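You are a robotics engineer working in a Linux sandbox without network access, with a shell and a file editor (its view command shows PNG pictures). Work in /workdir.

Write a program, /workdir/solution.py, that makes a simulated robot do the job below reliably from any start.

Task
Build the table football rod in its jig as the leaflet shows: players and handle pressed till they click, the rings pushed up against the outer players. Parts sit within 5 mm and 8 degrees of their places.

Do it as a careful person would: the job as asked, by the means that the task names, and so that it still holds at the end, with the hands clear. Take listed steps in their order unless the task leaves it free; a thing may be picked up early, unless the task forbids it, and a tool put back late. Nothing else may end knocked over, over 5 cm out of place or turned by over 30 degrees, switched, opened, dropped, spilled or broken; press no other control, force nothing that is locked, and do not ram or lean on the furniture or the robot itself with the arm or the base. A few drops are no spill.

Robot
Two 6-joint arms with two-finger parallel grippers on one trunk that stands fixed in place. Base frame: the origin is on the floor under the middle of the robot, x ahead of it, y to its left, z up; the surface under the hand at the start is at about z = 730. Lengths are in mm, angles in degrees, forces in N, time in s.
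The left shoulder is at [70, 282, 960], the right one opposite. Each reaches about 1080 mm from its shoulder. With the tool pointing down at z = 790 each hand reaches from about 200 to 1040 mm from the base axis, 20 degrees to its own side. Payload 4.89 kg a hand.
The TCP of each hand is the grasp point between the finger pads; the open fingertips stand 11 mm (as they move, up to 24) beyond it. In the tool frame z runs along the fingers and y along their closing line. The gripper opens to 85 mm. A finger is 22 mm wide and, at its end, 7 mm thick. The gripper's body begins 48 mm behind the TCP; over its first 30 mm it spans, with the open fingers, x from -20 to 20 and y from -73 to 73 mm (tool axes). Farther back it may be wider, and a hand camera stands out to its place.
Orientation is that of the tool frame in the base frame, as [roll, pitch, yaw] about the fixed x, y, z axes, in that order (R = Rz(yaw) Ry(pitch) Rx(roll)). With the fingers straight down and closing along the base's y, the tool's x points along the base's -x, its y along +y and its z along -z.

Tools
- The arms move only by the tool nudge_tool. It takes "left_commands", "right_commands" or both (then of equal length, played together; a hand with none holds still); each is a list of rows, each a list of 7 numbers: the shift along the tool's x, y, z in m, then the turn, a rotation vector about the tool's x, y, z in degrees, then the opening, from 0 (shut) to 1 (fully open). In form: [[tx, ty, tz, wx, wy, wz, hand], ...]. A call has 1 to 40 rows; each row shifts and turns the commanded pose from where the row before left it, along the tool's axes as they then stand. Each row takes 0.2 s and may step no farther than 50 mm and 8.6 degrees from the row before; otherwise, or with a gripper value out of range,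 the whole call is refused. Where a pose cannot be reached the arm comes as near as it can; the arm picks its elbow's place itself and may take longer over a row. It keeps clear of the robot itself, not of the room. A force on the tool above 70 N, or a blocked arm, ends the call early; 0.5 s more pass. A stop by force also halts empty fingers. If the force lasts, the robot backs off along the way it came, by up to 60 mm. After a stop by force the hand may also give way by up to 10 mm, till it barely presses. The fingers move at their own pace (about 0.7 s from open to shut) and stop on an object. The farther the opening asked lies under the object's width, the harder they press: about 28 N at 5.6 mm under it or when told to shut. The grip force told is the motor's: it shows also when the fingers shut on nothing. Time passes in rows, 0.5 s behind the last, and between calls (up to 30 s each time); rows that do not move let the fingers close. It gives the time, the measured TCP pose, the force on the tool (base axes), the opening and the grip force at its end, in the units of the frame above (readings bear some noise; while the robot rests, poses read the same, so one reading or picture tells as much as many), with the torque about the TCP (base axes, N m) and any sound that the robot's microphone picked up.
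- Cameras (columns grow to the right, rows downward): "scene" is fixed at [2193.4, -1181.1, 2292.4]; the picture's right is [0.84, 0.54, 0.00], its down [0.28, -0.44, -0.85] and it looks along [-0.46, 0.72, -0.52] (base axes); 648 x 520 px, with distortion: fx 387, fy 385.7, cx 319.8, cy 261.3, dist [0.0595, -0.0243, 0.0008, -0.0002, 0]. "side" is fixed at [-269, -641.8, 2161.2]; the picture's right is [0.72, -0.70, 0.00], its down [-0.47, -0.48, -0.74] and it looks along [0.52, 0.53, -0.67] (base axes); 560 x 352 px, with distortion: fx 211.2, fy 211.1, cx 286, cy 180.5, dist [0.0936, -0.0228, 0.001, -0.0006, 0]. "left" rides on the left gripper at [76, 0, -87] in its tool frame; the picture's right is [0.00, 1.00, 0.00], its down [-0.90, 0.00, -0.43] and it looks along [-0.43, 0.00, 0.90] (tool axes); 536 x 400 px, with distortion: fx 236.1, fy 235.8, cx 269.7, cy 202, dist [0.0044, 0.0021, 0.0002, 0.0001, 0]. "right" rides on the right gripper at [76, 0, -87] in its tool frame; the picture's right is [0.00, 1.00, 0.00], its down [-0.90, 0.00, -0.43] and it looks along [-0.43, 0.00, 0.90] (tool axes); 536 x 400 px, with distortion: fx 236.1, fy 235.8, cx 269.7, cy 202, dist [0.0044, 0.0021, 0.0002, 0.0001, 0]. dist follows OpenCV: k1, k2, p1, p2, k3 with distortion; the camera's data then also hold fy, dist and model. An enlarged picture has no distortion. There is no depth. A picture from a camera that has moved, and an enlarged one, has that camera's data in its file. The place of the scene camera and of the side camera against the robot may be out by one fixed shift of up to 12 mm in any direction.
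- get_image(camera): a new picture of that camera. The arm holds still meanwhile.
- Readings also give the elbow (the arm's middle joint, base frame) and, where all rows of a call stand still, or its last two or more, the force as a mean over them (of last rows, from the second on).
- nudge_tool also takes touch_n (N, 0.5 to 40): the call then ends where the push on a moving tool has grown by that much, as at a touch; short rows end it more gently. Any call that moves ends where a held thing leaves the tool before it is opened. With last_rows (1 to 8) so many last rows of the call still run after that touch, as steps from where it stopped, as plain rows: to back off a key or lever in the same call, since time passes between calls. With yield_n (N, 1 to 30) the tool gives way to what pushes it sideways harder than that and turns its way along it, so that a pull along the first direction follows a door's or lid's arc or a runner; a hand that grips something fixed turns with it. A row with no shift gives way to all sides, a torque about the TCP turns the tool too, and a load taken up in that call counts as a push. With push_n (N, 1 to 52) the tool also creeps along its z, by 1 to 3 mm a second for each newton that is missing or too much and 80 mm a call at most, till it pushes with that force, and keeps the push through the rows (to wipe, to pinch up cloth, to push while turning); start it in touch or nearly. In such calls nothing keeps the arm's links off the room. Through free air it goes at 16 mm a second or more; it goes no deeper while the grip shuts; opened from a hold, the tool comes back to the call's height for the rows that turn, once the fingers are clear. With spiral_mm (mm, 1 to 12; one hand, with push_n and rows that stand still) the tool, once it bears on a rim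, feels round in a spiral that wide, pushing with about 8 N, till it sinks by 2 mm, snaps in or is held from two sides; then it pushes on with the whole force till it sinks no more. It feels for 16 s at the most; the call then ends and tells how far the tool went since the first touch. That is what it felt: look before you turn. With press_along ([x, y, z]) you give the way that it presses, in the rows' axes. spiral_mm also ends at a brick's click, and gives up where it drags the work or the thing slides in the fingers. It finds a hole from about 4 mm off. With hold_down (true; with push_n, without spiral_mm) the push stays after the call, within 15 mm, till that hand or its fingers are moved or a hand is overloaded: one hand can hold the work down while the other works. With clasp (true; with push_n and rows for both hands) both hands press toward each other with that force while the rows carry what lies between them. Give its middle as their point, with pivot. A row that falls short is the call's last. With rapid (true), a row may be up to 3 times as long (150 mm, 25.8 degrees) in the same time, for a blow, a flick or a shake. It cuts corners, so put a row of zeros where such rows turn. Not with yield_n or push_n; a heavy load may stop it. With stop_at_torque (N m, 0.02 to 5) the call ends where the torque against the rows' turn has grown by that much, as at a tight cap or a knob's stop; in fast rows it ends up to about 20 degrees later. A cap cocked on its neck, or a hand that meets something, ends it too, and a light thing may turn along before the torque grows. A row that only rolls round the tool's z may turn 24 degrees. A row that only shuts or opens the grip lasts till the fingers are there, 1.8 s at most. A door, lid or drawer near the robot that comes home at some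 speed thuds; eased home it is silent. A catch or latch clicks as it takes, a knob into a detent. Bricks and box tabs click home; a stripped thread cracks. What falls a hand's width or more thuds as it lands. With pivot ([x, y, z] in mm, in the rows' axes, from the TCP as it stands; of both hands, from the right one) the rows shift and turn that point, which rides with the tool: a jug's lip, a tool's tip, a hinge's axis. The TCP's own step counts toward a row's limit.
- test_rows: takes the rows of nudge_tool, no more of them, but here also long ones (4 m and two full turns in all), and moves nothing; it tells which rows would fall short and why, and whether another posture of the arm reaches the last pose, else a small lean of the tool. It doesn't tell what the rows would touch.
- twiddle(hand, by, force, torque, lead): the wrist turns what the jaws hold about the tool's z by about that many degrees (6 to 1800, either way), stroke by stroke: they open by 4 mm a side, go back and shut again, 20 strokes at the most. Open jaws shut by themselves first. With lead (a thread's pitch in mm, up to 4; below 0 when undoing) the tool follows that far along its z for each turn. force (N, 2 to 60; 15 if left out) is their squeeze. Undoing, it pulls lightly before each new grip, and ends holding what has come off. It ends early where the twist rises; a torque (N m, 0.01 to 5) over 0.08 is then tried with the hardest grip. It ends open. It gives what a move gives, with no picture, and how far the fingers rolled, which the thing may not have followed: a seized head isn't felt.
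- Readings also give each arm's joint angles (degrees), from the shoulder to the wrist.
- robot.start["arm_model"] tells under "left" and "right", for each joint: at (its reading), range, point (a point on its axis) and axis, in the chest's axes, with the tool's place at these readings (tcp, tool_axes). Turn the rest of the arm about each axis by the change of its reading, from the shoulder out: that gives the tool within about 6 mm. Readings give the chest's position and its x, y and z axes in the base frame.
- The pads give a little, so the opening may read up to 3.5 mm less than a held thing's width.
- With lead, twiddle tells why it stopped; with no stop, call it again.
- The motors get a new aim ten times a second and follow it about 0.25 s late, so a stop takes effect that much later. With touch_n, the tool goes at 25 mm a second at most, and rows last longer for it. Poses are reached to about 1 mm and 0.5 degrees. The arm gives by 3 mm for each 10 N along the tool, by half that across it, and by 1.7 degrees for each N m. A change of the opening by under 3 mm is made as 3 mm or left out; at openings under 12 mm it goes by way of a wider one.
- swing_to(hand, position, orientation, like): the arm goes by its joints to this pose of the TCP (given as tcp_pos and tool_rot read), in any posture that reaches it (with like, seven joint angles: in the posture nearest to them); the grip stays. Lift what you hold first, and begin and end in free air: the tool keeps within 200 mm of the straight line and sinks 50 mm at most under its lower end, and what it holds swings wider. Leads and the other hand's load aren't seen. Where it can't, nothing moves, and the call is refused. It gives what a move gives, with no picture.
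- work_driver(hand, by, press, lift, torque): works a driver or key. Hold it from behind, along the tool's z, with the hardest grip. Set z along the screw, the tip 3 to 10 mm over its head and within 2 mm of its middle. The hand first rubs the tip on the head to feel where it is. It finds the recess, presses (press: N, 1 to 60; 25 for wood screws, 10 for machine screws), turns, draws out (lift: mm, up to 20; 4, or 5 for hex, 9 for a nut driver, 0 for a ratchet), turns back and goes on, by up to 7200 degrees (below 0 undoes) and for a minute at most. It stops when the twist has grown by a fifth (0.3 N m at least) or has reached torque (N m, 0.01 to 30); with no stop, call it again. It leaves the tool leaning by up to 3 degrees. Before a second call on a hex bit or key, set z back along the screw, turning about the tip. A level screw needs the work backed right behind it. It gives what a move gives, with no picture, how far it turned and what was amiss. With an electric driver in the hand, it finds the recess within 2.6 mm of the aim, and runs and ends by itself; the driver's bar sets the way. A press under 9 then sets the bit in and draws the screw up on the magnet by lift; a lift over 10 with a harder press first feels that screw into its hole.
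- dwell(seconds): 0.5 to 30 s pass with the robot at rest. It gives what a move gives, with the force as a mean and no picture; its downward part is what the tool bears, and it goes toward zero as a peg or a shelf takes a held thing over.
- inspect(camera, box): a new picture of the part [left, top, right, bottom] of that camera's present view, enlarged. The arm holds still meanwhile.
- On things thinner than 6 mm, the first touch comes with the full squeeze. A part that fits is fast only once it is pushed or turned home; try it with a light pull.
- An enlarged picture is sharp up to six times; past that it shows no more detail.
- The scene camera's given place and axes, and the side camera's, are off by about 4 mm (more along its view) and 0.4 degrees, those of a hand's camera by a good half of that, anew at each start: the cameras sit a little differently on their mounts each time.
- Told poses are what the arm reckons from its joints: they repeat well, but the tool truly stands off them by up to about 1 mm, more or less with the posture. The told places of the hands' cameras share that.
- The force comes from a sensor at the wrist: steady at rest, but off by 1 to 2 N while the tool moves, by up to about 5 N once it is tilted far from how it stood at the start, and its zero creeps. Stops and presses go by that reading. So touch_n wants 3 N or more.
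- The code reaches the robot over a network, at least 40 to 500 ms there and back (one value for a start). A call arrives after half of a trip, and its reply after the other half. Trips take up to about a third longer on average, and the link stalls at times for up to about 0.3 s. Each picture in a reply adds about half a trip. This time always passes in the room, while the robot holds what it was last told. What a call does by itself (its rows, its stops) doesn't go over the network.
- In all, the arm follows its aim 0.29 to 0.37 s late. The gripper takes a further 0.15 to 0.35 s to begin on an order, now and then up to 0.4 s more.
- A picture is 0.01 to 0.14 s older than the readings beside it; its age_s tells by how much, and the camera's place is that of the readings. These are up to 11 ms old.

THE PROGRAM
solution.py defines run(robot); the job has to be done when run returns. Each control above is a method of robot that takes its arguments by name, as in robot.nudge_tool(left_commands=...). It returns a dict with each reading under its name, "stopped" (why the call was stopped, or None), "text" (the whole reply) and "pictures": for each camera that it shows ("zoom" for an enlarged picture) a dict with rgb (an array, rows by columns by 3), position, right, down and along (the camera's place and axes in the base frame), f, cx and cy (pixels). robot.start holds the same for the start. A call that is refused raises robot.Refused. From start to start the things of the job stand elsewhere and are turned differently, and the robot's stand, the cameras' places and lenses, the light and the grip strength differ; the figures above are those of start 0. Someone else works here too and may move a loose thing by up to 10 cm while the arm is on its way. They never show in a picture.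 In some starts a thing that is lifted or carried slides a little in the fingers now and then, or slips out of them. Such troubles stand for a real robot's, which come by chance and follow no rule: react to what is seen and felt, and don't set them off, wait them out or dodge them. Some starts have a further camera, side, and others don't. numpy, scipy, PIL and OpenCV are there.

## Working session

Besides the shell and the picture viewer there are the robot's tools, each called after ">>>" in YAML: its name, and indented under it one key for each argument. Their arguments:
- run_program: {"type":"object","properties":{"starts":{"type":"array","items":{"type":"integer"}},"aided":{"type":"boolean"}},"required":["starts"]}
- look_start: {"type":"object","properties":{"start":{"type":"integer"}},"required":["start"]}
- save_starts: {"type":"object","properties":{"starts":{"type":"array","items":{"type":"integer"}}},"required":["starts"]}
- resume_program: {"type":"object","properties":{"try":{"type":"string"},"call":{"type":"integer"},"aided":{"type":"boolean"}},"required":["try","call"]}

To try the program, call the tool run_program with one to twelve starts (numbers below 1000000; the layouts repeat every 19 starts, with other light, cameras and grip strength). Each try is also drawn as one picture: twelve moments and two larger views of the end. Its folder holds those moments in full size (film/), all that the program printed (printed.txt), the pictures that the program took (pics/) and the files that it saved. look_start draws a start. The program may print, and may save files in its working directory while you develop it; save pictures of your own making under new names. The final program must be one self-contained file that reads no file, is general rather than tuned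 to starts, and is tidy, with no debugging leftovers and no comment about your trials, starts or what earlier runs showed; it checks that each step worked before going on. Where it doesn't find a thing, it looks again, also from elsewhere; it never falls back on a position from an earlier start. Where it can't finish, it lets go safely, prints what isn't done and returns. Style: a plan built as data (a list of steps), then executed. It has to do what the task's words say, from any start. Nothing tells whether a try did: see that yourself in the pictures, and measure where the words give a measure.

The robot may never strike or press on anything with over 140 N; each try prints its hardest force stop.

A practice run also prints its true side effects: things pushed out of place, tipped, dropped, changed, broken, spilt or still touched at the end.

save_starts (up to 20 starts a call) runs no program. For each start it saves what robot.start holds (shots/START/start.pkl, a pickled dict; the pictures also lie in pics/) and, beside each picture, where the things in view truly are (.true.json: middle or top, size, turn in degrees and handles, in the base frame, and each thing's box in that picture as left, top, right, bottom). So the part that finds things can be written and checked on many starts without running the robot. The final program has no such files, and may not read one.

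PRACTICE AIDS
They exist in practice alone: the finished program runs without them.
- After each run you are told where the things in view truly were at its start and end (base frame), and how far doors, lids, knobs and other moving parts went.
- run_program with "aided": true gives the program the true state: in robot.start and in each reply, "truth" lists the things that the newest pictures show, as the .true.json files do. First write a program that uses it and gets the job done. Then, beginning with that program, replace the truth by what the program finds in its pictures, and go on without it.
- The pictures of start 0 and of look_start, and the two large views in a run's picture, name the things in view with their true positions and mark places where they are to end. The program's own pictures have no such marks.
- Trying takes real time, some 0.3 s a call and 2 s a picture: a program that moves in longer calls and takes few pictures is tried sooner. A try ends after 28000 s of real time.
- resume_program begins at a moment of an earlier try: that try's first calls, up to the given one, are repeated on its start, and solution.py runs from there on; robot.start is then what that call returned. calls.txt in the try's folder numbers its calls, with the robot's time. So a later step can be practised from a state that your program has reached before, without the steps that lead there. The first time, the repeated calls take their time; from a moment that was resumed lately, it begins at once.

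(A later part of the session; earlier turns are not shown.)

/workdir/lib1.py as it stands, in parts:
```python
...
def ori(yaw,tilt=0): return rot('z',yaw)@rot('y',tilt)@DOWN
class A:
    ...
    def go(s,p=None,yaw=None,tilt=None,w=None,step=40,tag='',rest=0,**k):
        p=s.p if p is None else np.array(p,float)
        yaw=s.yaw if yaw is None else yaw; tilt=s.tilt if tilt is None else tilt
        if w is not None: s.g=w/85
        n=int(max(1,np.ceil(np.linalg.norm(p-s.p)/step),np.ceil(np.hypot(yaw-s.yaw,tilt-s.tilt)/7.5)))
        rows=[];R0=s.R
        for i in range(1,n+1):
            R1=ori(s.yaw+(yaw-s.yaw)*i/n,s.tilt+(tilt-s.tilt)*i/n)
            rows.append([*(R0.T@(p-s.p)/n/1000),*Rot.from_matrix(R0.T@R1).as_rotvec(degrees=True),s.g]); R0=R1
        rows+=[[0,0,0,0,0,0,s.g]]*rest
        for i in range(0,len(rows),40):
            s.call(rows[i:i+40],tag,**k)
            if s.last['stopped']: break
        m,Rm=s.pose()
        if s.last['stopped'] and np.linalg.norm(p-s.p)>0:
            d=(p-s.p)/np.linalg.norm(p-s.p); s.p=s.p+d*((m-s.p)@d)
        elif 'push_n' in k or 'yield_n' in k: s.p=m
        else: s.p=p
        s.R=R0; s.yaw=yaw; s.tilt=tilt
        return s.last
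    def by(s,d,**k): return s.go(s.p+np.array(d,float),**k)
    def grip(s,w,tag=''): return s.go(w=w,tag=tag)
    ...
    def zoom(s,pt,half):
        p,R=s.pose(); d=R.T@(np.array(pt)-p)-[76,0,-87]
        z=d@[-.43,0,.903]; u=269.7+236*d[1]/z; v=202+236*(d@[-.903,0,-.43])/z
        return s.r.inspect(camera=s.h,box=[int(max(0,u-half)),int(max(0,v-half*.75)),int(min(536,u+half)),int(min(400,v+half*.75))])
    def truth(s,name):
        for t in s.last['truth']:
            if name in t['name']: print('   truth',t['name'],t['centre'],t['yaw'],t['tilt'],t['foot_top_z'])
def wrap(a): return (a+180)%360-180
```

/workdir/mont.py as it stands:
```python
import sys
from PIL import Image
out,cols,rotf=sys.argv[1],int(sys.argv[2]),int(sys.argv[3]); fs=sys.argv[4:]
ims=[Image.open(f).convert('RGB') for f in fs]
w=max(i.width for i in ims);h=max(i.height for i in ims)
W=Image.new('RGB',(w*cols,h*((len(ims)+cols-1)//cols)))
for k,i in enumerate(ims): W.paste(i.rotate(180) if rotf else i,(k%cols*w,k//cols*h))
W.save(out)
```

>>> run_program:
  starts: [1]
  aided: true

```text
start 1: the program ran to its end; ended at 171 s after 94 calls; force stops 0; side effects: none; picture: runs/007_start1/film.png
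truly, at the start (base frame, mm): player back shell middle [395.0, 318.0, 739.0], turned -118.0 degrees; player back shell middle [344.0, -220.0, 739.0], turned -4.0 degrees; player back shell middle [558.0, -427.0, 739.0], turned 103.0 degrees; football rod middle [631.0, -80.0, 758.0], turned 0.0 degrees; spacer middle [572.0, 74.0, 749.0], turned 0.0 degrees; buffer middle [572.0, -74.0, 751.0], turned 91.0 degrees; spacer middle [572.0, 149.0, 749.0], turned 0.0 degrees; buffer middle [572.0, -139.0, 751.0], turned -90.0 degrees; bearing middle [572.0, 5.0, 753.0], turned 180.0 degrees; player front shell middle [325.0, 133.0, 737.0], turned 11.0 degrees; player front shell middle [307.0, -75.0, 737.0], turned -1.0 degrees; player front shell middle [323.0, -465.0, 737.0], turned 11.0 degrees; rod handle middle [572.0, -255.0, 750.0], turned -2.0 degrees; leaflet middle [770.0, -185.0, 863.0], turned -92.0 degrees
truly, at the end (base frame, mm): player back shell middle [459.0, 149.0, 771.0], turned -90.0 degrees; player back shell middle [458.0, -40.0, 773.0], turned -90.0 degrees; player back shell middle [457.0, -229.0, 771.0], turned -90.0 degrees; football rod middle [476.0, -78.0, 782.0], turned 6.0 degrees; spacer middle [572.0, 74.0, 749.0], turned 0.0 degrees; buffer middle [572.0, -74.0, 751.0], turned 91.0 degrees; spacer middle [572.0, 149.0, 749.0], turned 0.0 degrees; buffer middle [572.0, -139.0, 751.0], turned -90.0 degrees; bearing middle [572.0, 5.0, 753.0], turned 180.0 degrees; player front shell middle [457.0, 147.0, 790.0], turned -89.0 degrees; player front shell middle [456.0, -37.0, 791.0], turned -90.0 degrees; player front shell middle [323.0, -465.0, 737.0], turned 11.0 degrees; rod handle middle [572.0, -255.0, 750.0], turned -2.0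 degrees; leaflet middle [770.0, -185.0, 863.0], turned -92.0 degrees
.4, -0.6, 1.5] M [0.15, -0.1, 0.02] w 27.9 24.6 
press r t 109.4 at [444.5, -39.1, 807.9] [179.2, 1.1, -179.9] F [-9.8, -1.3, 24.9] M [0.3, -0.5, 0.11] w 27.9 24.4 
rest r t 110.8 at [444.5, -39.0, 808.0] [179.3, 1.0, -179.9] F [-9.3, -1.0, 24.7] M [0.31, -0.41, 0.13] w 27.9 25.1 
open r t 113.1 at [444.2, -38.8, 808.8] [179.2, 1.0, -179.8] F [-0.5, -0.5, 0.3] M [0.09, -0.09, -0.01] w 40.5 0.1 
down r t 120.9 at [325.3, -478.4, 777.3] [-179.9, -0.2, -79.3] F [0.0, 0.0, 0.0] M [0.0, 0.0, 0.0] w 46.5 0.0 
grip r t 122.5 at [325.2, -478.2, 777.3] [-179.9, -0.2, -79.3] F [-0.2, 0.0, 0.3] M [-0.01, -0.03, 0.0] w 0.0 19.8 
up r t 124.1 at [324.9, -478.1, 847.5] [-179.9, 0.0, -79.3] F [0.0, -0.4, -0.9] M [0.06, -0.03, 0.0] w 0.0 20.2 
over r t 128.8 at [445.2, -231.4, 837.2] [179.9, -0.2, 179.9] F [0.0, 0.2, -0.4] M [-0.03, -0.02, 0.01] w 0.0 19.6 
set r t 131.4 at [445.9, -231.5, 819.4] [179.9, -0.1, 179.9] F [0.3, -0.1, 0.7] M [0.02, 0.03, 0.0] w 0.0 20.0 
rest r t 132.8 at [446.0, -231.5, 819.5] [179.9, -0.1, 179.9] F [0.2, -0.1, 0.5] M [0.01, 0.02, 0.01] w 0.0 19.3 
press r t 135.4 at [445.5, -231.1, 802.9] [179.9, 0.1, 179.8] F [-5.7, -1.4, 26.0] M [0.03, 0.04, -0.01] w 0.0 15.2 
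rest r t 136.8 at [445.5, -231.0, 802.9] [179.9, 0.1, 179.9] F [-5.7, -0.8, 26.2] M [-0.03, 0.02, -0.01] w 0.0 14.9 
open r t 139.2 at [445.3, -231.0, 803.7] [179.9, -0.1, 179.9] F [-0.4, -0.1, -0.4] M [0.01, -0.07, 0.0] w 39.9 0.1 
down l t 150.0 at [326.2, 120.8, 755.8] [179.9, -0.1, -79.2] F [0.3, -0.2, 0.0] M [0.02, 0.04, 0.02] w 45.9 0.0 
grip l t 151.6 at [326.1, 120.8, 755.8] [179.9, -0.1, -79.2] F [0.3, -0.1, 0.2] M [-0.01, 0.03, 0.03] w 27.9 24.4 
up l t 153.1 at [326.5, 120.6, 826.4] [179.9, -0.1, -79.2] F [-0.3, 0.0, -0.3] M [-0.01, -0.05, 0.02] w 27.9 24.9 
over l t 157.9 at [444.1, 150.0, 815.3] [-179.9, 0.1, -180.0] F [0.2, -0.1, 0.1] M [0.0, 0.0, 0.03] w 27.9 24.5 
set l t 160.1 at [444.4, 149.8, 805.8] [-179.9, 0.2, -179.9] F [-0.1, -0.4, 0.7] M [0.05, -0.03, 0.02] w 27.9 25.4 stopped in row 8 (left hand): touch
rest l t 161.5 at [444.4, 149.8, 805.9] [-179.9, 0.2, -179.9] F [-0.1, -0.1, 0.7] M [0.03, -0.04, 0.04] w 27.9 24.6 
press l t 164.1 at [444.8, 149.4, 801.3] [180.0, 0.1, -179.9] F [-3.3, 1.7, 26.3] M [0.11, 0.05, 0.05] w 27.9 25.2 
rest l t 165.4 at [444.8, 149.2, 801.2] [-179.9, 0.1, -179.9] F [-3.5, 1.3, 26.6] M [0.06, 0.02, 0.07] w 27.9 25.3 
open l t 167.7 at [444.6, 149.1, 802.0] [-179.9, 0.1, -179.9] F [0.0, -0.1, 0.3] M [0.01, 0.01, 0.03] w 40.5 0.1
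```

```bash
cd /workdir; d=$(ls -d runs/* | tail -1); cut -c1-230 $d/printed.txt; python3 mont.py v/a.png 4 1 $(ls $d/pics/*.png | tail -n +5)
```

```text
down l t 6.1 at [383.8, 323.7, 755.7] [-180.0, -0.1, 151.9] F [0.1, -0.2, 0.2] M [0.03, 0.01, 0.03] w 46.5 0.1 
grip l t 7.7 at [383.7, 323.7, 755.7] [-180.0, -0.1, 151.9] F [-0.1, 0.0, 0.4] M [0.0, -0.01, 0.03] w 27.9 24.3 
up l t 9.3 at [383.5, 323.8, 825.3] [-180.0, -0.1, 151.9] F [-0.3, 0.0, -0.3] M [0.0, -0.04, -0.01] w 27.9 24.7 
over l t 12.4 at [444.6, 150.3, 800.5] [-179.9, 0.0, 180.0] F [0.0, 0.1, 0.0] M [-0.01, -0.01, 0.02] w 27.9 25.2 
set l t 14.7 at [444.9, 150.2, 791.0] [180.0, 0.2, -180.0] F [-0.3, -0.4, -0.5] M [0.05, -0.06, 0.01] w 27.9 25.6 stopped in row 8 (left hand): touch
rest l t 16.0 at [444.8, 150.2, 791.2] [180.0, 0.2, -180.0] F [-0.2, 0.0, -0.4] M [0.0, -0.05, 0.01] w 27.9 24.2 
open l t 17.4 at [444.8, 150.2, 791.2] [180.0, 0.2, -180.0] F [-0.2, -0.1, -0.1] M [0.01, -0.05, 0.0] w 39.9 0.0 
down r t 28.1 at [343.4, -232.3, 755.4] [180.0, 0.1, -94.2] F [0.0, -0.4, -0.2] M [0.07, -0.01, 0.0] w 45.9 0.1 
grip r t 30.4 at [343.4, -232.2, 755.5] [180.0, 0.1, -94.2] F [0.3, -0.4, -0.2] M [0.09, 0.02, -0.01] w 27.9 25.1 
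up r t 32.0 at [342.9, -232.5, 825.5] [180.0, 0.1, -94.2] F [0.2, -0.8, -0.4] M [0.1, 0.01, -0.03] w 27.9 25.1 
over r t 36.4 at [445.6, -39.7, 801.4] [179.9, 0.0, 179.9] F [-0.2, -0.2, -0.4] M [0.05, -0.06, 0.0] w 27.9 25.0 
set r t 38.7 at [446.1, -39.7, 791.2] [179.9, 0.7, 179.8] F [-0.3, -0.4, 0.5] M [0.07, -0.05, 0.01] w 27.9 25.2 stopped in row 8 (right hand): touch
rest r t 40.1 at [446.1, -39.7, 791.6] [179.9, 0.3, 179.8] F [-0.4, -0.4, 1.4] M [0.04, -0.14, 0.0] w 27.9 24.8 
open r t 41.5 at [445.7, -39.8, 790.6] [179.9, -0.2, 179.8] F [-0.3, -0.2, 0.1] M [0.03, -0.06, 0.0] w 39.9 0.0 
down r t 52.2 at [570.9, -424.4, 755.6] [-179.9, 0.0, 13.0] F [0.0, 0.6, 0.8] M [-0.08, -0.03, 0.01] w 45.9 0.1 
grip r t 54.5 at [570.8, -424.3, 755.6] [-179.9, 0.0, 13.0] F [-0.2, 0.3, 0.7] M [-0.04, -0.05, 0.01] w 27.9 25.1 
up r t 56.1 at [570.2, -424.5, 824.9] [-179.9, 0.0, 13.0] F [-0.1, -0.4, -0.6] M [0.09, -0.04, -0.03] w 27.9 25.2 
over r t 62.7 at [444.5, -230.1, 801.0] [-179.9, 0.1, 179.9] F [0.2, -0.3, 0.1] M [0.04, 0.01, -0.02] w 27.9 24.8 
set r t 64.9 at [445.9, -230.0, 791.3] [-179.9, 0.4, 179.9] F [-0.1, -0.6, 0.9] M [0.09, -0.15, 0.0] w 27.9 25.0 stopped in row 8 (right hand): touch
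rest r t 66.3 at [445.0, -230.0, 791.6] [-179.9, 0.2, 179.9] F [-0.1, -0.5, 0.0] M [0.06, -0.1, -0.02] w 27.9 24.8 
open r t 67.7 at [445.0, -230.0, 790.6] [-179.9, 0.2, 179.9] F [0.3, -0.2, 0.1] M [0.04, 0.03, -0.01] w 39.9 0.1 
down r t 76.5 at [631.4, -92.1, 771.6] [179.8, 0.1, -90.2] F [0.1, -0.9, 0.3] M [0.14, 0.0, 0.0] w 36.0 0.1 
grip r t 77.8 at [631.8, -92.2, 771.7] [179.9, 0.1, -90.2] F [1.5, -0.6, 0.3] M [0.08, -0.07, 0.01] w 15.6 24.7 
up r t 80.2 at [630.9, -92.2, 831.1] [179.8, 0.0, -90.2] F [0.2, -0.6, -3.6] M [0.06, 0.02, -0.01] w 15.6 25.0 
over r t 82.8 at [477.9, -92.4, 831.0] [179.8, 0.0, -90.2] F [0.3, -0.6, -3.5] M [0.07, 0.02, -0.03] w 15.6 25.1 
over r t 84.3 at [478.0, -92.3, 804.0] [179.8, 0.0, -90.2] F [-0.1, -0.4, -2.8] M [0.02, -0.02, 0.01] w 15.6 24.6 
set r t 86.5 at [477.8, -92.0, 795.4] [179.8, 0.3, -90.1] F [0.1, -0.6, -1.7] M [0.05, 0.0, 0.0] w 15.6 25.0 stopped in row 8 (right hand): touch
rest r t 87.9 at [477.8, -91.9, 795.5] [179.8, 0.3, -90.1] F [-0.4, -1.0, -2.1] M [0.05, -0.03, -0.01] w 15.6 25.1 
down r t 96.4 at [307.1, -87.3, 755.4] [-179.8, -0.1, -91.1] F [0.3, -0.4, 0.4] M [0.05, 0.01, -0.02] w 45.9 0.1 
grip r t 98.0 at [307.1, -87.3, 755.3] [-179.8, -0.1, -91.1] F [-0.2, -0.5, 0.3] M [0.07, -0.04, -0.02] w 27.9 24.8 
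up r t 99.6 at [307.0, -87.4, 825.5] [-179.8, -0.1, -91.1] F [-0.1, 0.4, -0.6] M [-0.03, -0.02, -0.02] w 27.9 24.9 
over r t 104.2 at [445.7, -39.9, 815.4] [179.9, 0.2, 179.8] F [0.6, -0.2, 0.4] M [0.09, -0.1, -0.01] w 27.9 25.1 
set r t 105.4 at [445.7, -39.6, 815.0] [179.9, 0.2, 179.9] F [-0.2, -0.2, 2.2] M [0.15, -0.15, 0.02] w 27.9 25.1 stopped in row 3 (right hand): touch
rest r t 106.8 at [445.7, -39.7, 815.1] [179.9, 0.1, 179.9] F [-0.4, -0.6, 1.5] M [0.15, -0.1, 0.02] w 27.9 24.6 
press r t 109.4 at [444.5, -39.1, 807.9] [179.2, 1.1, -179.9] F [-9.8, -1.3, 24.9] M [0.3, -0.5, 0.11] w 27.9 24.4 
rest r t 110.8 at [444.5, -39.0, 808.0] [179.3, 1.0, -179.9] F [-9.3, -1.0, 24.7] M [0.31, -0.41, 0.13] w 27.9 25.1 
open r t 113.1 at [444.2, -38.8, 808.8] [179.2, 1.0, -179.8] F [-0.5, -0.5, 0.3] M [0.09, -0.09, -0.01] w 40.5 0.1 
down r t 120.9 at [325.3, -478.4, 777.3] [-179.9, -0.2, -79.3] F [0.0, 0.0, 0.0] M [0.0, 0.0, 0.0] w 46.5 0.0 
grip r t 122.5 at [325.2, -478.2, 777.3] [-179.9, -0.2, -79.3] F [-0.2, 0.0, 0.3] M [-0.01, -0.03, 0.0] w 0.0 19.8 
up r t 124.1 at [324.9, -478.1, 847.5] [-179.9, 0.0, -79.3] F [0.0, -0.4, -0.9] M [0.06, -0.03, 0.0] w 0.0 20.2 
over r t 128.8 at [445.2, -231.4, 837.2] [179.9, -0.2, 179.9] F [0.0, 0.2, -0.4] M [-0.03, -0.02, 0.01] w 0.0 19.6 
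set r t 131.4 at [445.9, -231.5, 819.4] [179.9, -0.1, 179.9] F [0.3, -0.1, 0.7] M [0.02, 0.03, 0.0] w 0.0 20.0 
rest r t 132.8 at [446.0, -231.5, 819.5] [179.9, -0.1, 179.9] F [0.2, -0.1, 0.5] M [0.01, 0.02, 0.01] w 0.0 19.3 
press r t 135.4 at [445.5, -231.1, 802.9] [179.9, 0.1, 179.8] F [-5.7, -1.4, 26.0] M [0.03, 0.04, -0.01] w 0.0 15.2 
rest r t 136.8 at [445.5, -231.0, 802.9] [179.9, 0.1, 179.9] F [-5.7, -0.8, 26.2] M [-0.03, 0.02, -0.01] w 0.0 14.9 
open r t 139.2 at [445.3, -231.0, 803.7] [179.9, -0.1, 179.9] F [-0.4, -0.1, -0.4] M [0.01, -0.07, 0.0] w 39.9 0.1 
down l t 150.0 at [326.2, 120.8, 755.8] [179.9, -0.1, -79.2] F [0.3, -0.2, 0.0] M [0.02, 0.04, 0.02] w 45.9 0.0 
grip l t 151.6 at [326.1, 120.8, 755.8] [179.9, -0.1, -79.2] F [0.3, -0.1, 0.2] M [-0.01, 0.03, 0.03] w 27.9 24.4 
up l t 153.1 at [326.5, 120.6, 826.4] [179.9, -0.1, -79.2] F [-0.3, 0.0, -0.3] M [-0.01, -0.05, 0.02] w 27.9 24.9 
over l t 157.9 at [444.1, 150.0, 815.3] [-179.9, 0.1, -180.0] F [0.2, -0.1, 0.1] M [0.0, 0.0, 0.03] w 27.9 24.5 
set l t 160.1 at [444.4, 149.8, 805.8] [-179.9, 0.2, -179.9] F [-0.1, -0.4, 0.7] M [0.05, -0.03, 0.02] w 27.9 25.4 stopped in row 8 (left hand): touch
rest l t 161.5 at [444.4, 149.8, 805.9] [-179.9, 0.2, -179.9] F [-0.1, -0.1, 0.7] M [0.03, -0.04, 0.04] w 27.9 24.6 
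press l t 164.1 at [444.8, 149.4, 801.3] [180.0, 0.1, -179.9] F [-3.3, 1.7, 26.3] M [0.11, 0.05, 0.05] w 27.9 25.2 
rest l t 165.4 at [444.8, 149.2, 801.2] [-179.9, 0.1, -179.9] F [-3.5, 1.3, 26.6] M [0.06, 0.02, 0.07] w 27.9 25.3 
open l t 167.7 at [444.6, 149.1, 802.0] [-179.9, 0.1, -179.9] F [0.0, -0.1, 0.3] M [0.01, 0.01, 0.03] w 40.5 0.1 
```

View /workdir/v/a.png

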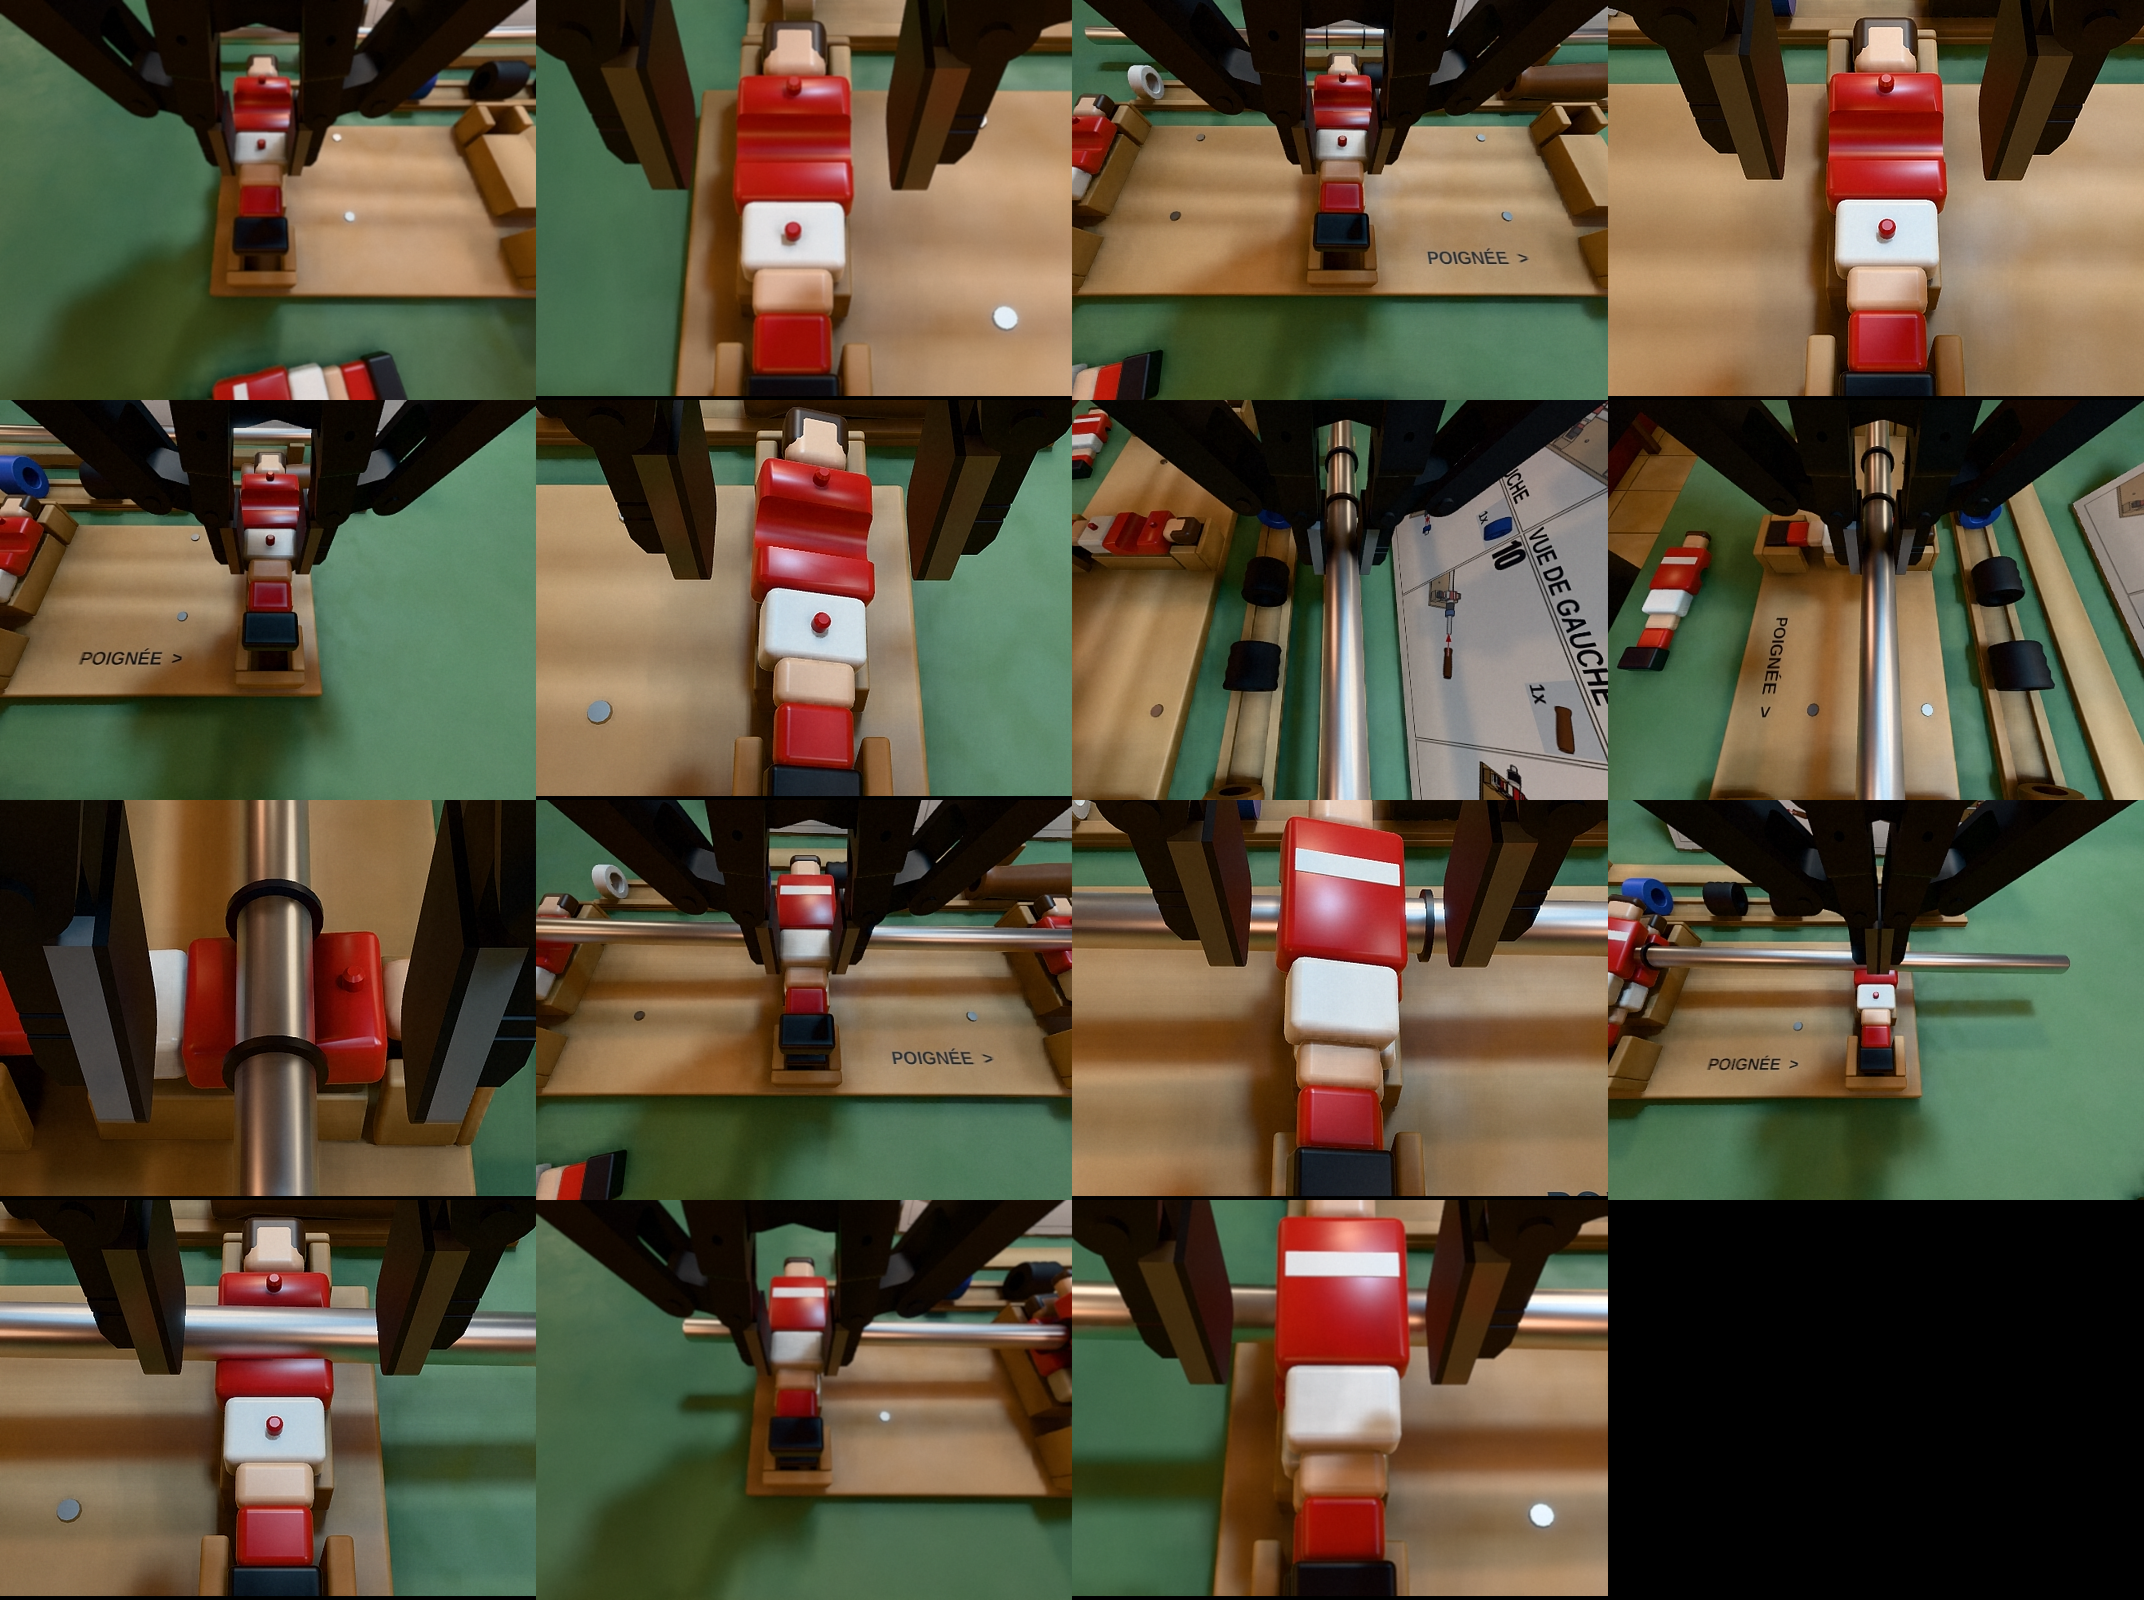

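```bash
cd /workdir; python3 - <<'EOF'
s=open('lib1.py').read()
s=s.replace("        else: s.p=p\n","        else:\n            s.p=p\n            if not k and np.linalg.norm(m-p)>2 and np.linalg.norm(s.last[s.h+'_wrist_force'])<3: print('resync',m-p); s.p=m\n")
open('lib1.py','w').write(s)
EOF
cat lib1.py > solution.py; cat >> solution.py <<'EOF'
def run(robot):
    L,Rr=A(robot,'left'),A(robot,'right')
    T=robot.start['truth']
    rod=[t for t in T if t['name']=='football rod'][0]['centre']
    J=np.array([rod[0]-176,rod[1]+40])
    def shell(a,t,ny,front):
        hd=wrap(t['yaw']+90); u=np.array([np.cos(np.radians(hd)),np.sin(np.radians(hd))])
        g=np.array(t['centre'][:2])-12.5*u
        a.go([*g,830],hd,w=46)
        a.go([*g,755.5],step=10,touch_n=8)
        a.grip(0,'grip')
        a.by([0,0,70],step=20)
        a.go([J[0]-12.5,ny,825],0)
        z=786.5+(14 if front else 0)
        a.go([J[0]-12.5,ny,z+14])
        a.go([J[0]-12.5,ny,z-4],step=2,touch_n=5,tag='set')
        if front:
            a.by([0,0,-8],step=1,touch_n=10,tag='set2')
        a.grip(40,'open')
        a.by([0,0,50],step=20)
        a.zoom([J[0],ny,775],100)
        if front:
            a.go([J[0]+13,ny,830],w=0); a.go(rest=3)
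            a.by([0,0,-30],step=2,touch_n=5,tag='touch')
            for i in range(5):
                a.by([0,0,-2],step=1,rest=2,tag='press')
            a.by([0,0,50],step=20)
            a.grip(40)
            a.zoom([J[0],ny,775],100)
    B=sorted([t for t in T if 'back' in t['name']],key=lambda t:-t['centre'][1])
    F=sorted([t for t in T if 'front' in t['name']],key=lambda t:-t['centre'][1])
    shell(L,B[0],J[1]+190,0); L.go([450,400,950],0)
    shell(Rr,B[1],J[1],0); shell(Rr,B[2],J[1]-190,0)
    a=Rr
    a.truth('back')
    a.go([rod[0],rod[1]-12,850],90,w=36)
    a.go([rod[0],rod[1]-12,772],step=10,touch_n=8,tag='down')
    a.grip(0,'grip'); a.by([0,0,60],step=10,tag='up',rest=2)
    a.go([J[0]+20,rod[1]-12,832],step=20,tag='over');
    a.go([J[0]+20,rod[1]-12,805],step=10,tag='over');
    a.go([J[0]+20,rod[1]-12,780],step=2,touch_n=8,tag='set'); a.go(rest=2,tag='rest')
    a.grip(36); a.by([0,0,50]); a.zoom([J[0]+20,J[1],775],70)
    a.truth('rod')
    shell(Rr,F[1],J[1],1); shell(Rr,F[2],J[1]-190,1); Rr.go([450,-400,950],0)
    shell(L,F[0],J[1]+190,1); L.go([450,400,950],0)
EOF
```

```text
(no output)
```

>>> run_program:
  starts: [1]
  aided: true

```text
start 1: the program ran to its end; ended at 202 s after 110 calls; force stops 0; side effects: none; picture: runs/008_start1/film.png
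truly, at the start (base frame, mm): player back shell middle [395.0, 318.0, 739.0], turned -118.0 degrees; player back shell middle [344.0, -220.0, 739.0], turned -4.0 degrees; player back shell middle [558.0, -427.0, 739.0], turned 103.0 degrees; football rod middle [631.0, -80.0, 758.0], turned 0.0 degrees; spacer middle [572.0, 74.0, 749.0], turned 0.0 degrees; buffer middle [572.0, -74.0, 751.0], turned 91.0 degrees; spacer middle [572.0, 149.0, 749.0], turned 0.0 degrees; buffer middle [572.0, -139.0, 751.0], turned -90.0 degrees; bearing middle [572.0, 5.0, 753.0], turned 180.0 degrees; player front shell middle [325.0, 133.0, 737.0], turned 11.0 degrees; player front shell middle [307.0, -75.0, 737.0], turned -1.0 degrees; player front shell middle [323.0, -465.0, 737.0], turned 11.0 degrees; rod handle middle [572.0, -255.0, 750.0], turned -2.0 degrees; leaflet middle [770.0, -185.0, 863.0], turned -92.0 degrees
truly, at the end (base frame, mm): player back shell middle [456.0, 150.0, 770.0], turned -91.0 degrees; player back shell middle [456.0, -39.0, 770.0], turned -90.0 degrees; player back shell middle [456.0, -231.0, 770.0], turned -90.0 degrees; football rod middle [475.0, -80.0, 779.0], turned 10.0 degrees; spacer middle [572.0, 74.0, 749.0], turned 0.0 degrees; buffer middle [572.0, -74.0, 751.0], turned 91.0 degrees; spacer middle [572.0, 149.0, 749.0], turned 0.0 degrees; buffer middle [572.0, -139.0, 751.0], turned -90.0 degrees; bearing middle [572.0, 5.0, 753.0], turned 180.0 degrees; player front shell middle [456.0, 148.0, 790.0], turned -89.0 degrees; player front shell middle [456.0, -41.0, 789.0], turned -89.0 degrees; player front shell middle [323.0, -465.0, 737.0], turned 11.0 degrees; rod handle middle [572.0, -255.0, 750.0], turned -2.0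 degrees; leaflet middle [770.0, -185.0, 863.0], turned -92.0 degrees
0.1, 0.4] M [0.02, -0.06, 0.0] w 0.0 20.8 
resync [-0.08511244  0.17033979 22.2       ]
set r t 136.4 at [443.0, -230.1, 803.1] [179.8, 0.0, -180.0] F [0.4, 0.1, 0.5] M [-0.01, -0.02, -0.01] w 0.0 19.9 stopped in row 8 (right hand): touch
set2 r t 138.1 at [443.1, -230.1, 803.0] [179.8, 0.0, -180.0] F [0.4, 0.0, 1.4] M [0.03, 0.01, -0.01] w 0.0 15.3 stopped in row 6 (right hand): touch
open r t 139.7 at [443.1, -230.1, 803.0] [179.8, 0.0, -180.0] F [0.3, -0.1, 0.2] M [0.03, 0.01, 0.0] w 39.9 0.1 
touch r t 148.0 at [468.3, -230.5, 807.1] [179.8, 0.1, -180.0] F [0.2, 0.1, 0.7] M [0.02, -0.05, -0.01] w 0.0 20.1 stopped in row 14 (right hand): touch
press r t 149.6 at [468.3, -230.5, 807.0] [179.8, 0.1, -180.0] F [-1.1, -0.5, 5.3] M [0.03, -0.08, 0.01] w 0.0 20.4 
press r t 151.2 at [468.6, -230.5, 806.8] [179.7, 0.2, -179.9] F [-1.9, -0.7, 10.6] M [0.03, -0.09, 0.03] w 0.0 19.6 
press r t 152.8 at [468.8, -230.4, 806.8] [179.7, 0.3, -179.9] F [-3.8, -1.4, 15.8] M [0.07, -0.11, 0.03] w 0.0 20.2 
press r t 154.4 at [468.9, -230.3, 806.7] [179.7, 0.4, -179.9] F [-5.3, -1.8, 21.7] M [0.05, -0.08, 0.02] w 0.0 14.8 
press r t 156.0 at [468.8, -230.3, 806.6] [179.8, 0.6, -179.9] F [-4.7, -2.5, 26.0] M [0.06, -0.08, 0.02] w 0.0 15.1 
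grip l t 169.8 at [326.7, 120.6, 755.9] [179.7, 0.1, -79.1] F [0.1, -0.1, 0.2] M [0.01, 0.02, 0.03] w 27.9 24.5 
set l t 178.1 at [442.2, 149.5, 804.6] [-179.8, 0.0, 179.9] F [-0.2, -0.5, 1.4] M [0.01, -0.04, 0.02] w 27.9 24.8 stopped in row 8 (left hand): touch
set2 l t 180.3 at [442.4, 149.8, 803.7] [-179.9, -0.3, 179.9] F [-0.3, -0.7, 2.0] M [0.04, -0.1, 0.02] w 27.9 25.2 stopped in row 8 (left hand): touch
open l t 181.7 at [442.3, 149.8, 803.7] [-179.9, -0.3, 179.9] F [-0.4, -0.4, 0.5] M [0.05, -0.04, 0.03] w 40.5 0.1 
touch l t 188.8 at [468.0, 149.9, 818.3] [-179.9, -0.3, 179.9] F [-0.2, -0.8, 2.2] M [0.05, 0.04, 0.03] w 0.0 14.7 stopped in row 9 (left hand): touch
press l t 190.4 at [467.8, 150.0, 818.0] [-179.9, -0.3, 179.9] F [-0.3, -0.2, 5.2] M [0.08, 0.07, 0.03] w 0.0 15.3 
press l t 192.0 at [468.0, 150.0, 817.9] [-179.9, -0.4, 179.9] F [-1.2, 0.0, 10.9] M [0.1, 0.15, 0.01] w 0.0 15.1 
press l t 193.6 at [468.1, 149.9, 817.8] [-179.8, -0.3, 179.9] F [-0.2, 0.3, 15.9] M [0.08, 0.16, 0.0] w 0.0 15.2 
press l t 195.2 at [468.3, 149.9, 817.7] [-179.8, -0.4, 179.9] F [-0.7, 0.8, 20.9] M [0.07, 0.25, 0.0] w 0.0 14.8 
press l t 196.8 at [469.0, 149.5, 816.3] [-179.8, -0.3, 179.9] F [0.0, 1.1, 21.4] M [0.01, 0.26, 0.0] w 0.0 15.1
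```

```bash
cd /workdir; d=$(ls -d runs/* | tail -1); head -42 $d/printed.txt | cut -c1-200 ; python3 mont.py v/a.png 4 1 $(ls $d/pics/*.png | tail -n +5)
```

```text
grip l t 7.7 at [383.7, 323.7, 755.7] [-180.0, -0.1, 151.9] F [-0.1, 0.0, 0.4] M [0.0, -0.01, 0.03] w 27.9 24.3 
set l t 14.2 at [442.2, 150.1, 790.5] [180.0, -0.2, -179.9] F [0.0, -0.1, 0.3] M [-0.01, -0.01, 0.01] w 27.9 25.1 stopped in row 8 (left hand): touch
open l t 15.6 at [442.1, 150.1, 790.5] [180.0, -0.2, -179.9] F [0.0, -0.1, -0.1] M [0.01, -0.01, 0.01] w 39.9 0.0 
grip r t 27.9 at [343.6, -232.5, 755.6] [179.9, 0.1, -93.9] F [0.0, 0.3, 0.8] M [-0.02, -0.02, 0.01] w 27.9 25.1 
set r t 35.8 at [442.6, -40.0, 791.0] [179.8, 0.1, -179.8] F [0.6, -0.1, 0.4] M [-0.03, 0.06, 0.01] w 27.9 24.8 stopped in row 8 (right hand): touch
open r t 37.2 at [442.5, -40.0, 791.0] [179.8, 0.1, -179.8] F [0.3, 0.0, 0.1] M [-0.02, 0.02, 0.0] w 39.9 0.0 
grip r t 50.2 at [570.6, -424.4, 755.3] [179.8, 0.0, 13.0] F [-0.1, 0.0, 0.5] M [0.0, -0.04, 0.0] w 27.9 24.8 
set r t 60.3 at [443.0, -229.9, 790.4] [179.8, -0.1, 179.8] F [-0.4, 0.0, 1.0] M [0.04, -0.08, -0.01] w 27.9 24.4 stopped in row 8 (right hand): touch
open r t 61.7 at [443.0, -229.9, 790.4] [179.8, -0.1, 179.8] F [-0.7, 0.0, 0.5] M [0.02, -0.11, -0.01] w 39.9 0.0 
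   truth player back shell [454.0, 150.0, 772.0] -90.0 2 [760.0, 783.0]
   truth player back shell [454.0, -40.0, 772.0] -90.0 2 [760.0, 783.0]
   truth player back shell [455.0, -230.0, 770.0] -90.0 0 [761.0, 779.0]
down r t 70.4 at [631.8, -91.9, 771.5] [179.9, -0.2, -90.3] F [0.1, 0.2, 0.1] M [-0.02, -0.01, 0.02] w 36.0 0.1 
grip r t 71.8 at [631.9, -92.0, 771.5] [179.9, -0.2, -90.3] F [0.8, 0.0, 0.3] M [-0.04, -0.06, 0.05] w 15.6 24.5 
up r t 74.1 at [630.9, -92.2, 831.6] [179.9, -0.2, -90.3] F [-0.2, 0.1, -3.3] M [-0.02, -0.06, -0.01] w 15.6 24.5 
over r t 76.5 at [475.3, -92.1, 831.7] [179.9, -0.2, -90.3] F [0.2, 0.0, -3.5] M [-0.03, 0.0, -0.01] w 15.6 24.9 
over r t 77.9 at [475.6, -92.1, 804.3] [179.9, -0.2, -90.3] F [-0.4, -0.3, -3.6] M [0.02, -0.08, 0.0] w 15.6 24.6 
set r t 80.5 at [475.8, -91.6, 792.7] [179.9, 0.2, -90.2] F [0.0, -0.5, -1.7] M [0.09, -0.04, 0.01] w 15.6 24.6 stopped in row 10 (right hand): touch
rest r t 81.9 at [475.8, -91.6, 792.8] [179.9, 0.2, -90.2] F [0.0, -0.3, -2.6] M [0.03, -0.02, 0.0] w 15.6 25.2 
   truth football rod [475.0, -80.0, 780.0] 13.0 92 [759.0, 800.0]
   truth rod handle [572.0, -255.0, 750.0] -2.0 90 [734.0, 766.0]
grip r t 92.0 at [306.9, -87.5, 755.6] [-179.9, 0.2, -91.2] F [0.0, -0.3, -0.1] M [0.03, -0.01, -0.01] w 27.9 24.8 
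set r t 99.2 at [444.0, -39.7, 812.9] [179.8, 0.3, 179.9] F [-0.1, 0.0, 1.1] M [0.02, -0.11, 0.03] w 27.9 25.3 stopped in row 4 (right hand): touch
set2 r t 101.2 at [443.2, -39.6, 812.4] [179.9, 0.6, 179.8] F [-0.4, 0.0, 1.1] M [0.01, -0.12, 0.03] w 27.9 24.0 stopped in row 7 (right hand): touch
open r t 102.6 at [443.3, -39.6, 812.4] [179.8, 0.1, 179.8] F [-0.1, 0.0, 0.3] M [0.01, -0.04, 0.01] w 40.5 0.2 
touch r t 108.8 at [468.8, -40.1, 823.8] [179.8, 0.2, 179.8] F [-0.3, -0.3, 1.2] M [0.0, -0.13, -0.01] w 0.0 18.6 stopped in row 6 (right hand): touch
press r t 110.3 at [469.0, -39.9, 823.5] [179.7, 0.3, 179.8] F [-0.3, 0.0, 4.2] M [-0.02, -0.14, -0.03] w 0.0 18.6 
press r t 112.0 at [469.5, -39.6, 823.3] [179.7, 0.3, 179.8] F [-1.0, -0.9, 8.9] M [-0.01, -0.11, -0.03] w 0.0 18.6 
press r t 113.5 at [469.4, -39.6, 823.2] [179.5, 0.5, 179.8] F [-0.6, 0.1, 11.3] M [0.06, -0.14, -0.02] w 0.0 18.9 
press r t 115.1 at [469.4, -39.5, 822.9] [179.5, 0.5, 179.8] F [-1.8, -0.7, 16.3] M [0.05, -0.16, -0.03] w 0.0 18.7 
press r t 116.7 at [469.6, -39.4, 822.8] [179.5, 0.6, 179.7] F [-2.5, -1.0, 20.9] M [0.03, -0.12, -0.05] w 0.0 18.8 
grip r t 127.9 at [325.3, -477.1, 777.7] [-179.8, 0.0, -79.1] F [-0.3, -0.1, 0.4] M [0.02, -0.06, 0.0] w 0.0 20.8 
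resync [-0.08511244  0.17033979 22.2       ]
set r t 136.4 at [443.0, -230.1, 803.1] [179.8, 0.0, -180.0] F [0.4, 0.1, 0.5] M [-0.01, -0.02, -0.01] w 0.0 19.9 stopped in row 8 (right hand): touch
set2 r t 138.1 at [443.1, -230.1, 803.0] [179.8, 0.0, -180.0] F [0.4, 0.0, 1.4] M [0.03, 0.01, -0.01] w 0.0 15.3 stopped in row 6 (right hand): touch
open r t 139.7 at [443.1, -230.1, 803.0] [179.8, 0.0, -180.0] F [0.3, -0.1, 0.2] M [0.03, 0.01, 0.0] w 39.9 0.1 
touch r t 148.0 at [468.3, -230.5, 807.1] [179.8, 0.1, -180.0] F [0.2, 0.1, 0.7] M [0.02, -0.05, -0.01] w 0.0 20.1 stopped in row 14 (right hand): touch
press r t 149.6 at [468.3, -230.5, 807.0] [179.8, 0.1, -180.0] F [-1.1, -0.5, 5.3] M [0.03, -0.08, 0.01] w 0.0 20.4 
press r t 151.2 at [468.6, -230.5, 806.8] [179.7, 0.2, -179.9] F [-1.9, -0.7, 10.6] M [0.03, -0.09, 0.03] w 0.0 19.6 
press r t 152.8 at [468.8, -230.4, 806.8] [179.7, 0.3, -179.9] F [-3.8, -1.4, 15.8] M [0.07, -0.11, 0.03] w 0.0 20.2 
press r t 154.4 at [468.9, -230.3, 806.7] [179.7, 0.4, -179.9] F [-5.3, -1.8, 21.7] M [0.05, -0.08, 0.02] w 0.0 14.8 
press r t 156.0 at [468.8, -230.3, 806.6] [179.8, 0.6, -179.9] F [-4.7, -2.5, 26.0] M [0.06, -0.08, 0.02] w 0.0 15.1 
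```

```bash
cd /workdir; cat lib1.py > solution.py; cat >> solution.py <<'EOF'
def run(robot):
    a=A(robot,'right')
    a.go([450,-400,900],0,tag='x')
    def test(p,yaw,tilt=0,lean=None):
        R=ori(yaw,tilt)
        if lean is not None: R=Rot.from_rotvec(np.radians(lean)).as_matrix()@R
        p=np.array(p,float); up=p+[0,0,70]
        rows=[[*(a.R.T@(up-a.p)/1000),*Rot.from_matrix(a.R.T@R).as_rotvec(degrees=True),.5],[*(R.T@(p-up)/1000),0,0,0,.5]]
        r=robot.test_rows(right_commands=[[float(v) for v in x] for x in rows])
        print(p,yaw,tilt,lean,r['text'][:330].replace('\n',' | '))
        return r
    r=test([325,-477,755.5],101); print({k:v for k,v in r.items() if k not in('truth','text')})
    for yaw in (0,-79,170): test([325,-477,755.5],yaw)
    for x in (270,300,330,360):
        for y in (-520,-420,-300,-200): test([x,y,755.5],0)
    for l in (5,10,20): test([273,-308,755.5],-46,0,[0,l,0]); test([273,-308,755.5],-46,0,[0,-l,0])
    a.go([325,-477,830],101,tag='x'); print(a.last['right_joint angles'])
    a.go([325,-477,755.5],step=10,tag='x'); print(a.last['text'])
EOF
```

```text
(no output)
```

>>> run_program:
  starts: [1]
  aided: true

```text
start 1: the program ran to its end; ended at 11 s after 29 calls; force stops 0; side effects: none; picture: runs/009_start1/film.png
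truly, at the start (base frame, mm): player back shell middle [395.0, 318.0, 739.0], turned -118.0 degrees; player back shell middle [344.0, -220.0, 739.0], turned -4.0 degrees; player back shell middle [558.0, -427.0, 739.0], turned 103.0 degrees; football rod middle [631.0, -80.0, 758.0], turned 0.0 degrees; spacer middle [572.0, 74.0, 749.0], turned 0.0 degrees; buffer middle [572.0, -74.0, 751.0], turned 91.0 degrees; spacer middle [572.0, 149.0, 749.0], turned 0.0 degrees; buffer middle [572.0, -139.0, 751.0], turned -90.0 degrees; bearing middle [572.0, 5.0, 753.0], turned 180.0 degrees; player front shell middle [325.0, 133.0, 737.0], turned 11.0 degrees; player front shell middle [307.0, -75.0, 737.0], turned -1.0 degrees; player front shell middle [323.0, -465.0, 737.0], turned 11.0 degrees; rod handle middle [572.0, -255.0, 750.0], turned -2.0 degrees; leaflet middle [770.0, -185.0, 863.0], turned -92.0 degrees
truly, at the end (base frame, mm): player back shell middle [395.0, 318.0, 739.0], turned -118.0 degrees; player back shell middle [344.0, -220.0, 739.0], turned -4.0 degrees; player back shell middle [558.0, -427.0, 739.0], turned 103.0 degrees; football rod middle [631.0, -80.0, 758.0], turned 0.0 degrees; spacer middle [572.0, 74.0, 749.0], turned 0.0 degrees; buffer middle [572.0, -74.0, 751.0], turned 91.0 degrees; spacer middle [572.0, 149.0, 749.0], turned 0.0 degrees; buffer middle [572.0, -139.0, 751.0], turned -90.0 degrees; bearing middle [572.0, 5.0, 753.0], turned 180.0 degrees; player front shell middle [325.0, 133.0, 737.0], turned 11.0 degrees; player front shell middle [307.0, -75.0, 737.0], turned -1.0 degrees; player front shell middle [323.0, -465.0, 737.0], turned 11.0 degrees; rod handle middle [572.0, -255.0, 750.0], turned -2.0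 degrees
n reach
[ 360.  -420.   755.5] 0 0 None every row is in reach
[ 360.  -300.   755.5] 0 0 None every row is in reach
[ 360.  -200.   755.5] 0 0 None every row is in reach
[ 273.  -308.   755.5] -46 0 [0, 5, 0] right hand would fall short: row 2 (row 2: the arm would meet the robot's body; short by 47.0 mm and 0.0 degrees; no clear posture reaches the last pose from here; it does with the tool turned by [-10.0, 11.0, 1.0] degrees about the base axes)
[ 273.  -308.   755.5] -46 0 [0, -5, 0] right hand would fall short: row 1, 2 (row 1: the arm would meet the robot's body; short by 37.0 mm and 8.0 degrees; another posture of the arm reaches the last pose)
[ 273.  -308.   755.5] -46 0 [0, 10, 0] every row is in reach
[ 273.  -308.   755.5] -46 0 [0, -10, 0] right hand would fall short: row 1, 2 (row 1: the arm would meet the robot's body; short by 56.0 mm and 13.0 degrees; another posture of the arm reaches the last pose)
[ 273.  -308.   755.5] -46 0 [0, 20, 0] every row is in reach
[ 273.  -308.   755.5] -46 0 [0, -20, 0] right hand would fall short: row 1, 2 (row 1: the arm would meet the robot's body; short by 84.0 mm and 20.0 degrees; no clear posture reaches the last pose from here; it does with the tool turned by [-10.0, 11.0, -4.0] degrees about the base axes)
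x r t 8.6 at [325.7, -477.1, 829.0] [-180.0, -0.1, -78.8] F [-0.1, -0.3, -0.3] M [0.06, -0.03, -0.02] w 85.2 0.0 
[-41.6, -16.3, 0.0, 155.6, 139.3, 90.1, -142.8]
x r t 10.6 at [326.0, -476.9, 777.3] [-179.9, 0.0, -79.0] F [0.2, -0.5, 0.2] M [0.06, 0.01, -0.01] w 85.2 0.0 
resync [ 1.   0.1 21.8]
clock: 10.6
left_tcp_pos: [579.3, 369.0, 1073.2]
left_tool_rot: [180.0, 0.0, 180.0]
left_wrist_force: [-0.2, -0.2, -0.2]
left_moment: [0.02, -0.03, 0.0]
left_grip_width: 85.2
left_grasp_force: 0.0
left_joint angles: [-9.3, 2.5, 0.0, 97.7, 100.2, 90.0, -9.3]
left_elbow: [78.9, 416.0, 1385.0]
right_tcp_pos: [326.0, -476.9, 777.3]
right_tool_rot: [-179.9, 0.0, -79.0]
right_wrist_force: [0.2, -0.5, 0.2]
right_moment: [0.06, 0.01, -0.01]
right_grip_width: 85.2
right_grasp_force: 0.0
right_joint angles: [-41.7, -0.7, 0.0, 159.6, 158.9, 89.9, -142.7]
right_elbow: [60.8, -411.3, 1385.0]
right hand out of reach, approached as far as the arm can: row 6 (row 6: the arm would meet the robot's body; short by 4.0 mm and 0.0 degrees)
right joints allow a turn about the tool's z of: [310.0, -30.0]
chest position: [0.0, 0.1, 959.9]
chest axes: [[1.0, 0.0, 0.0], [0.0, 1.0, 0.0], [0.0, 0.0, 1.0]]
head pan, tilt: [-6.5, 57.9]
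```

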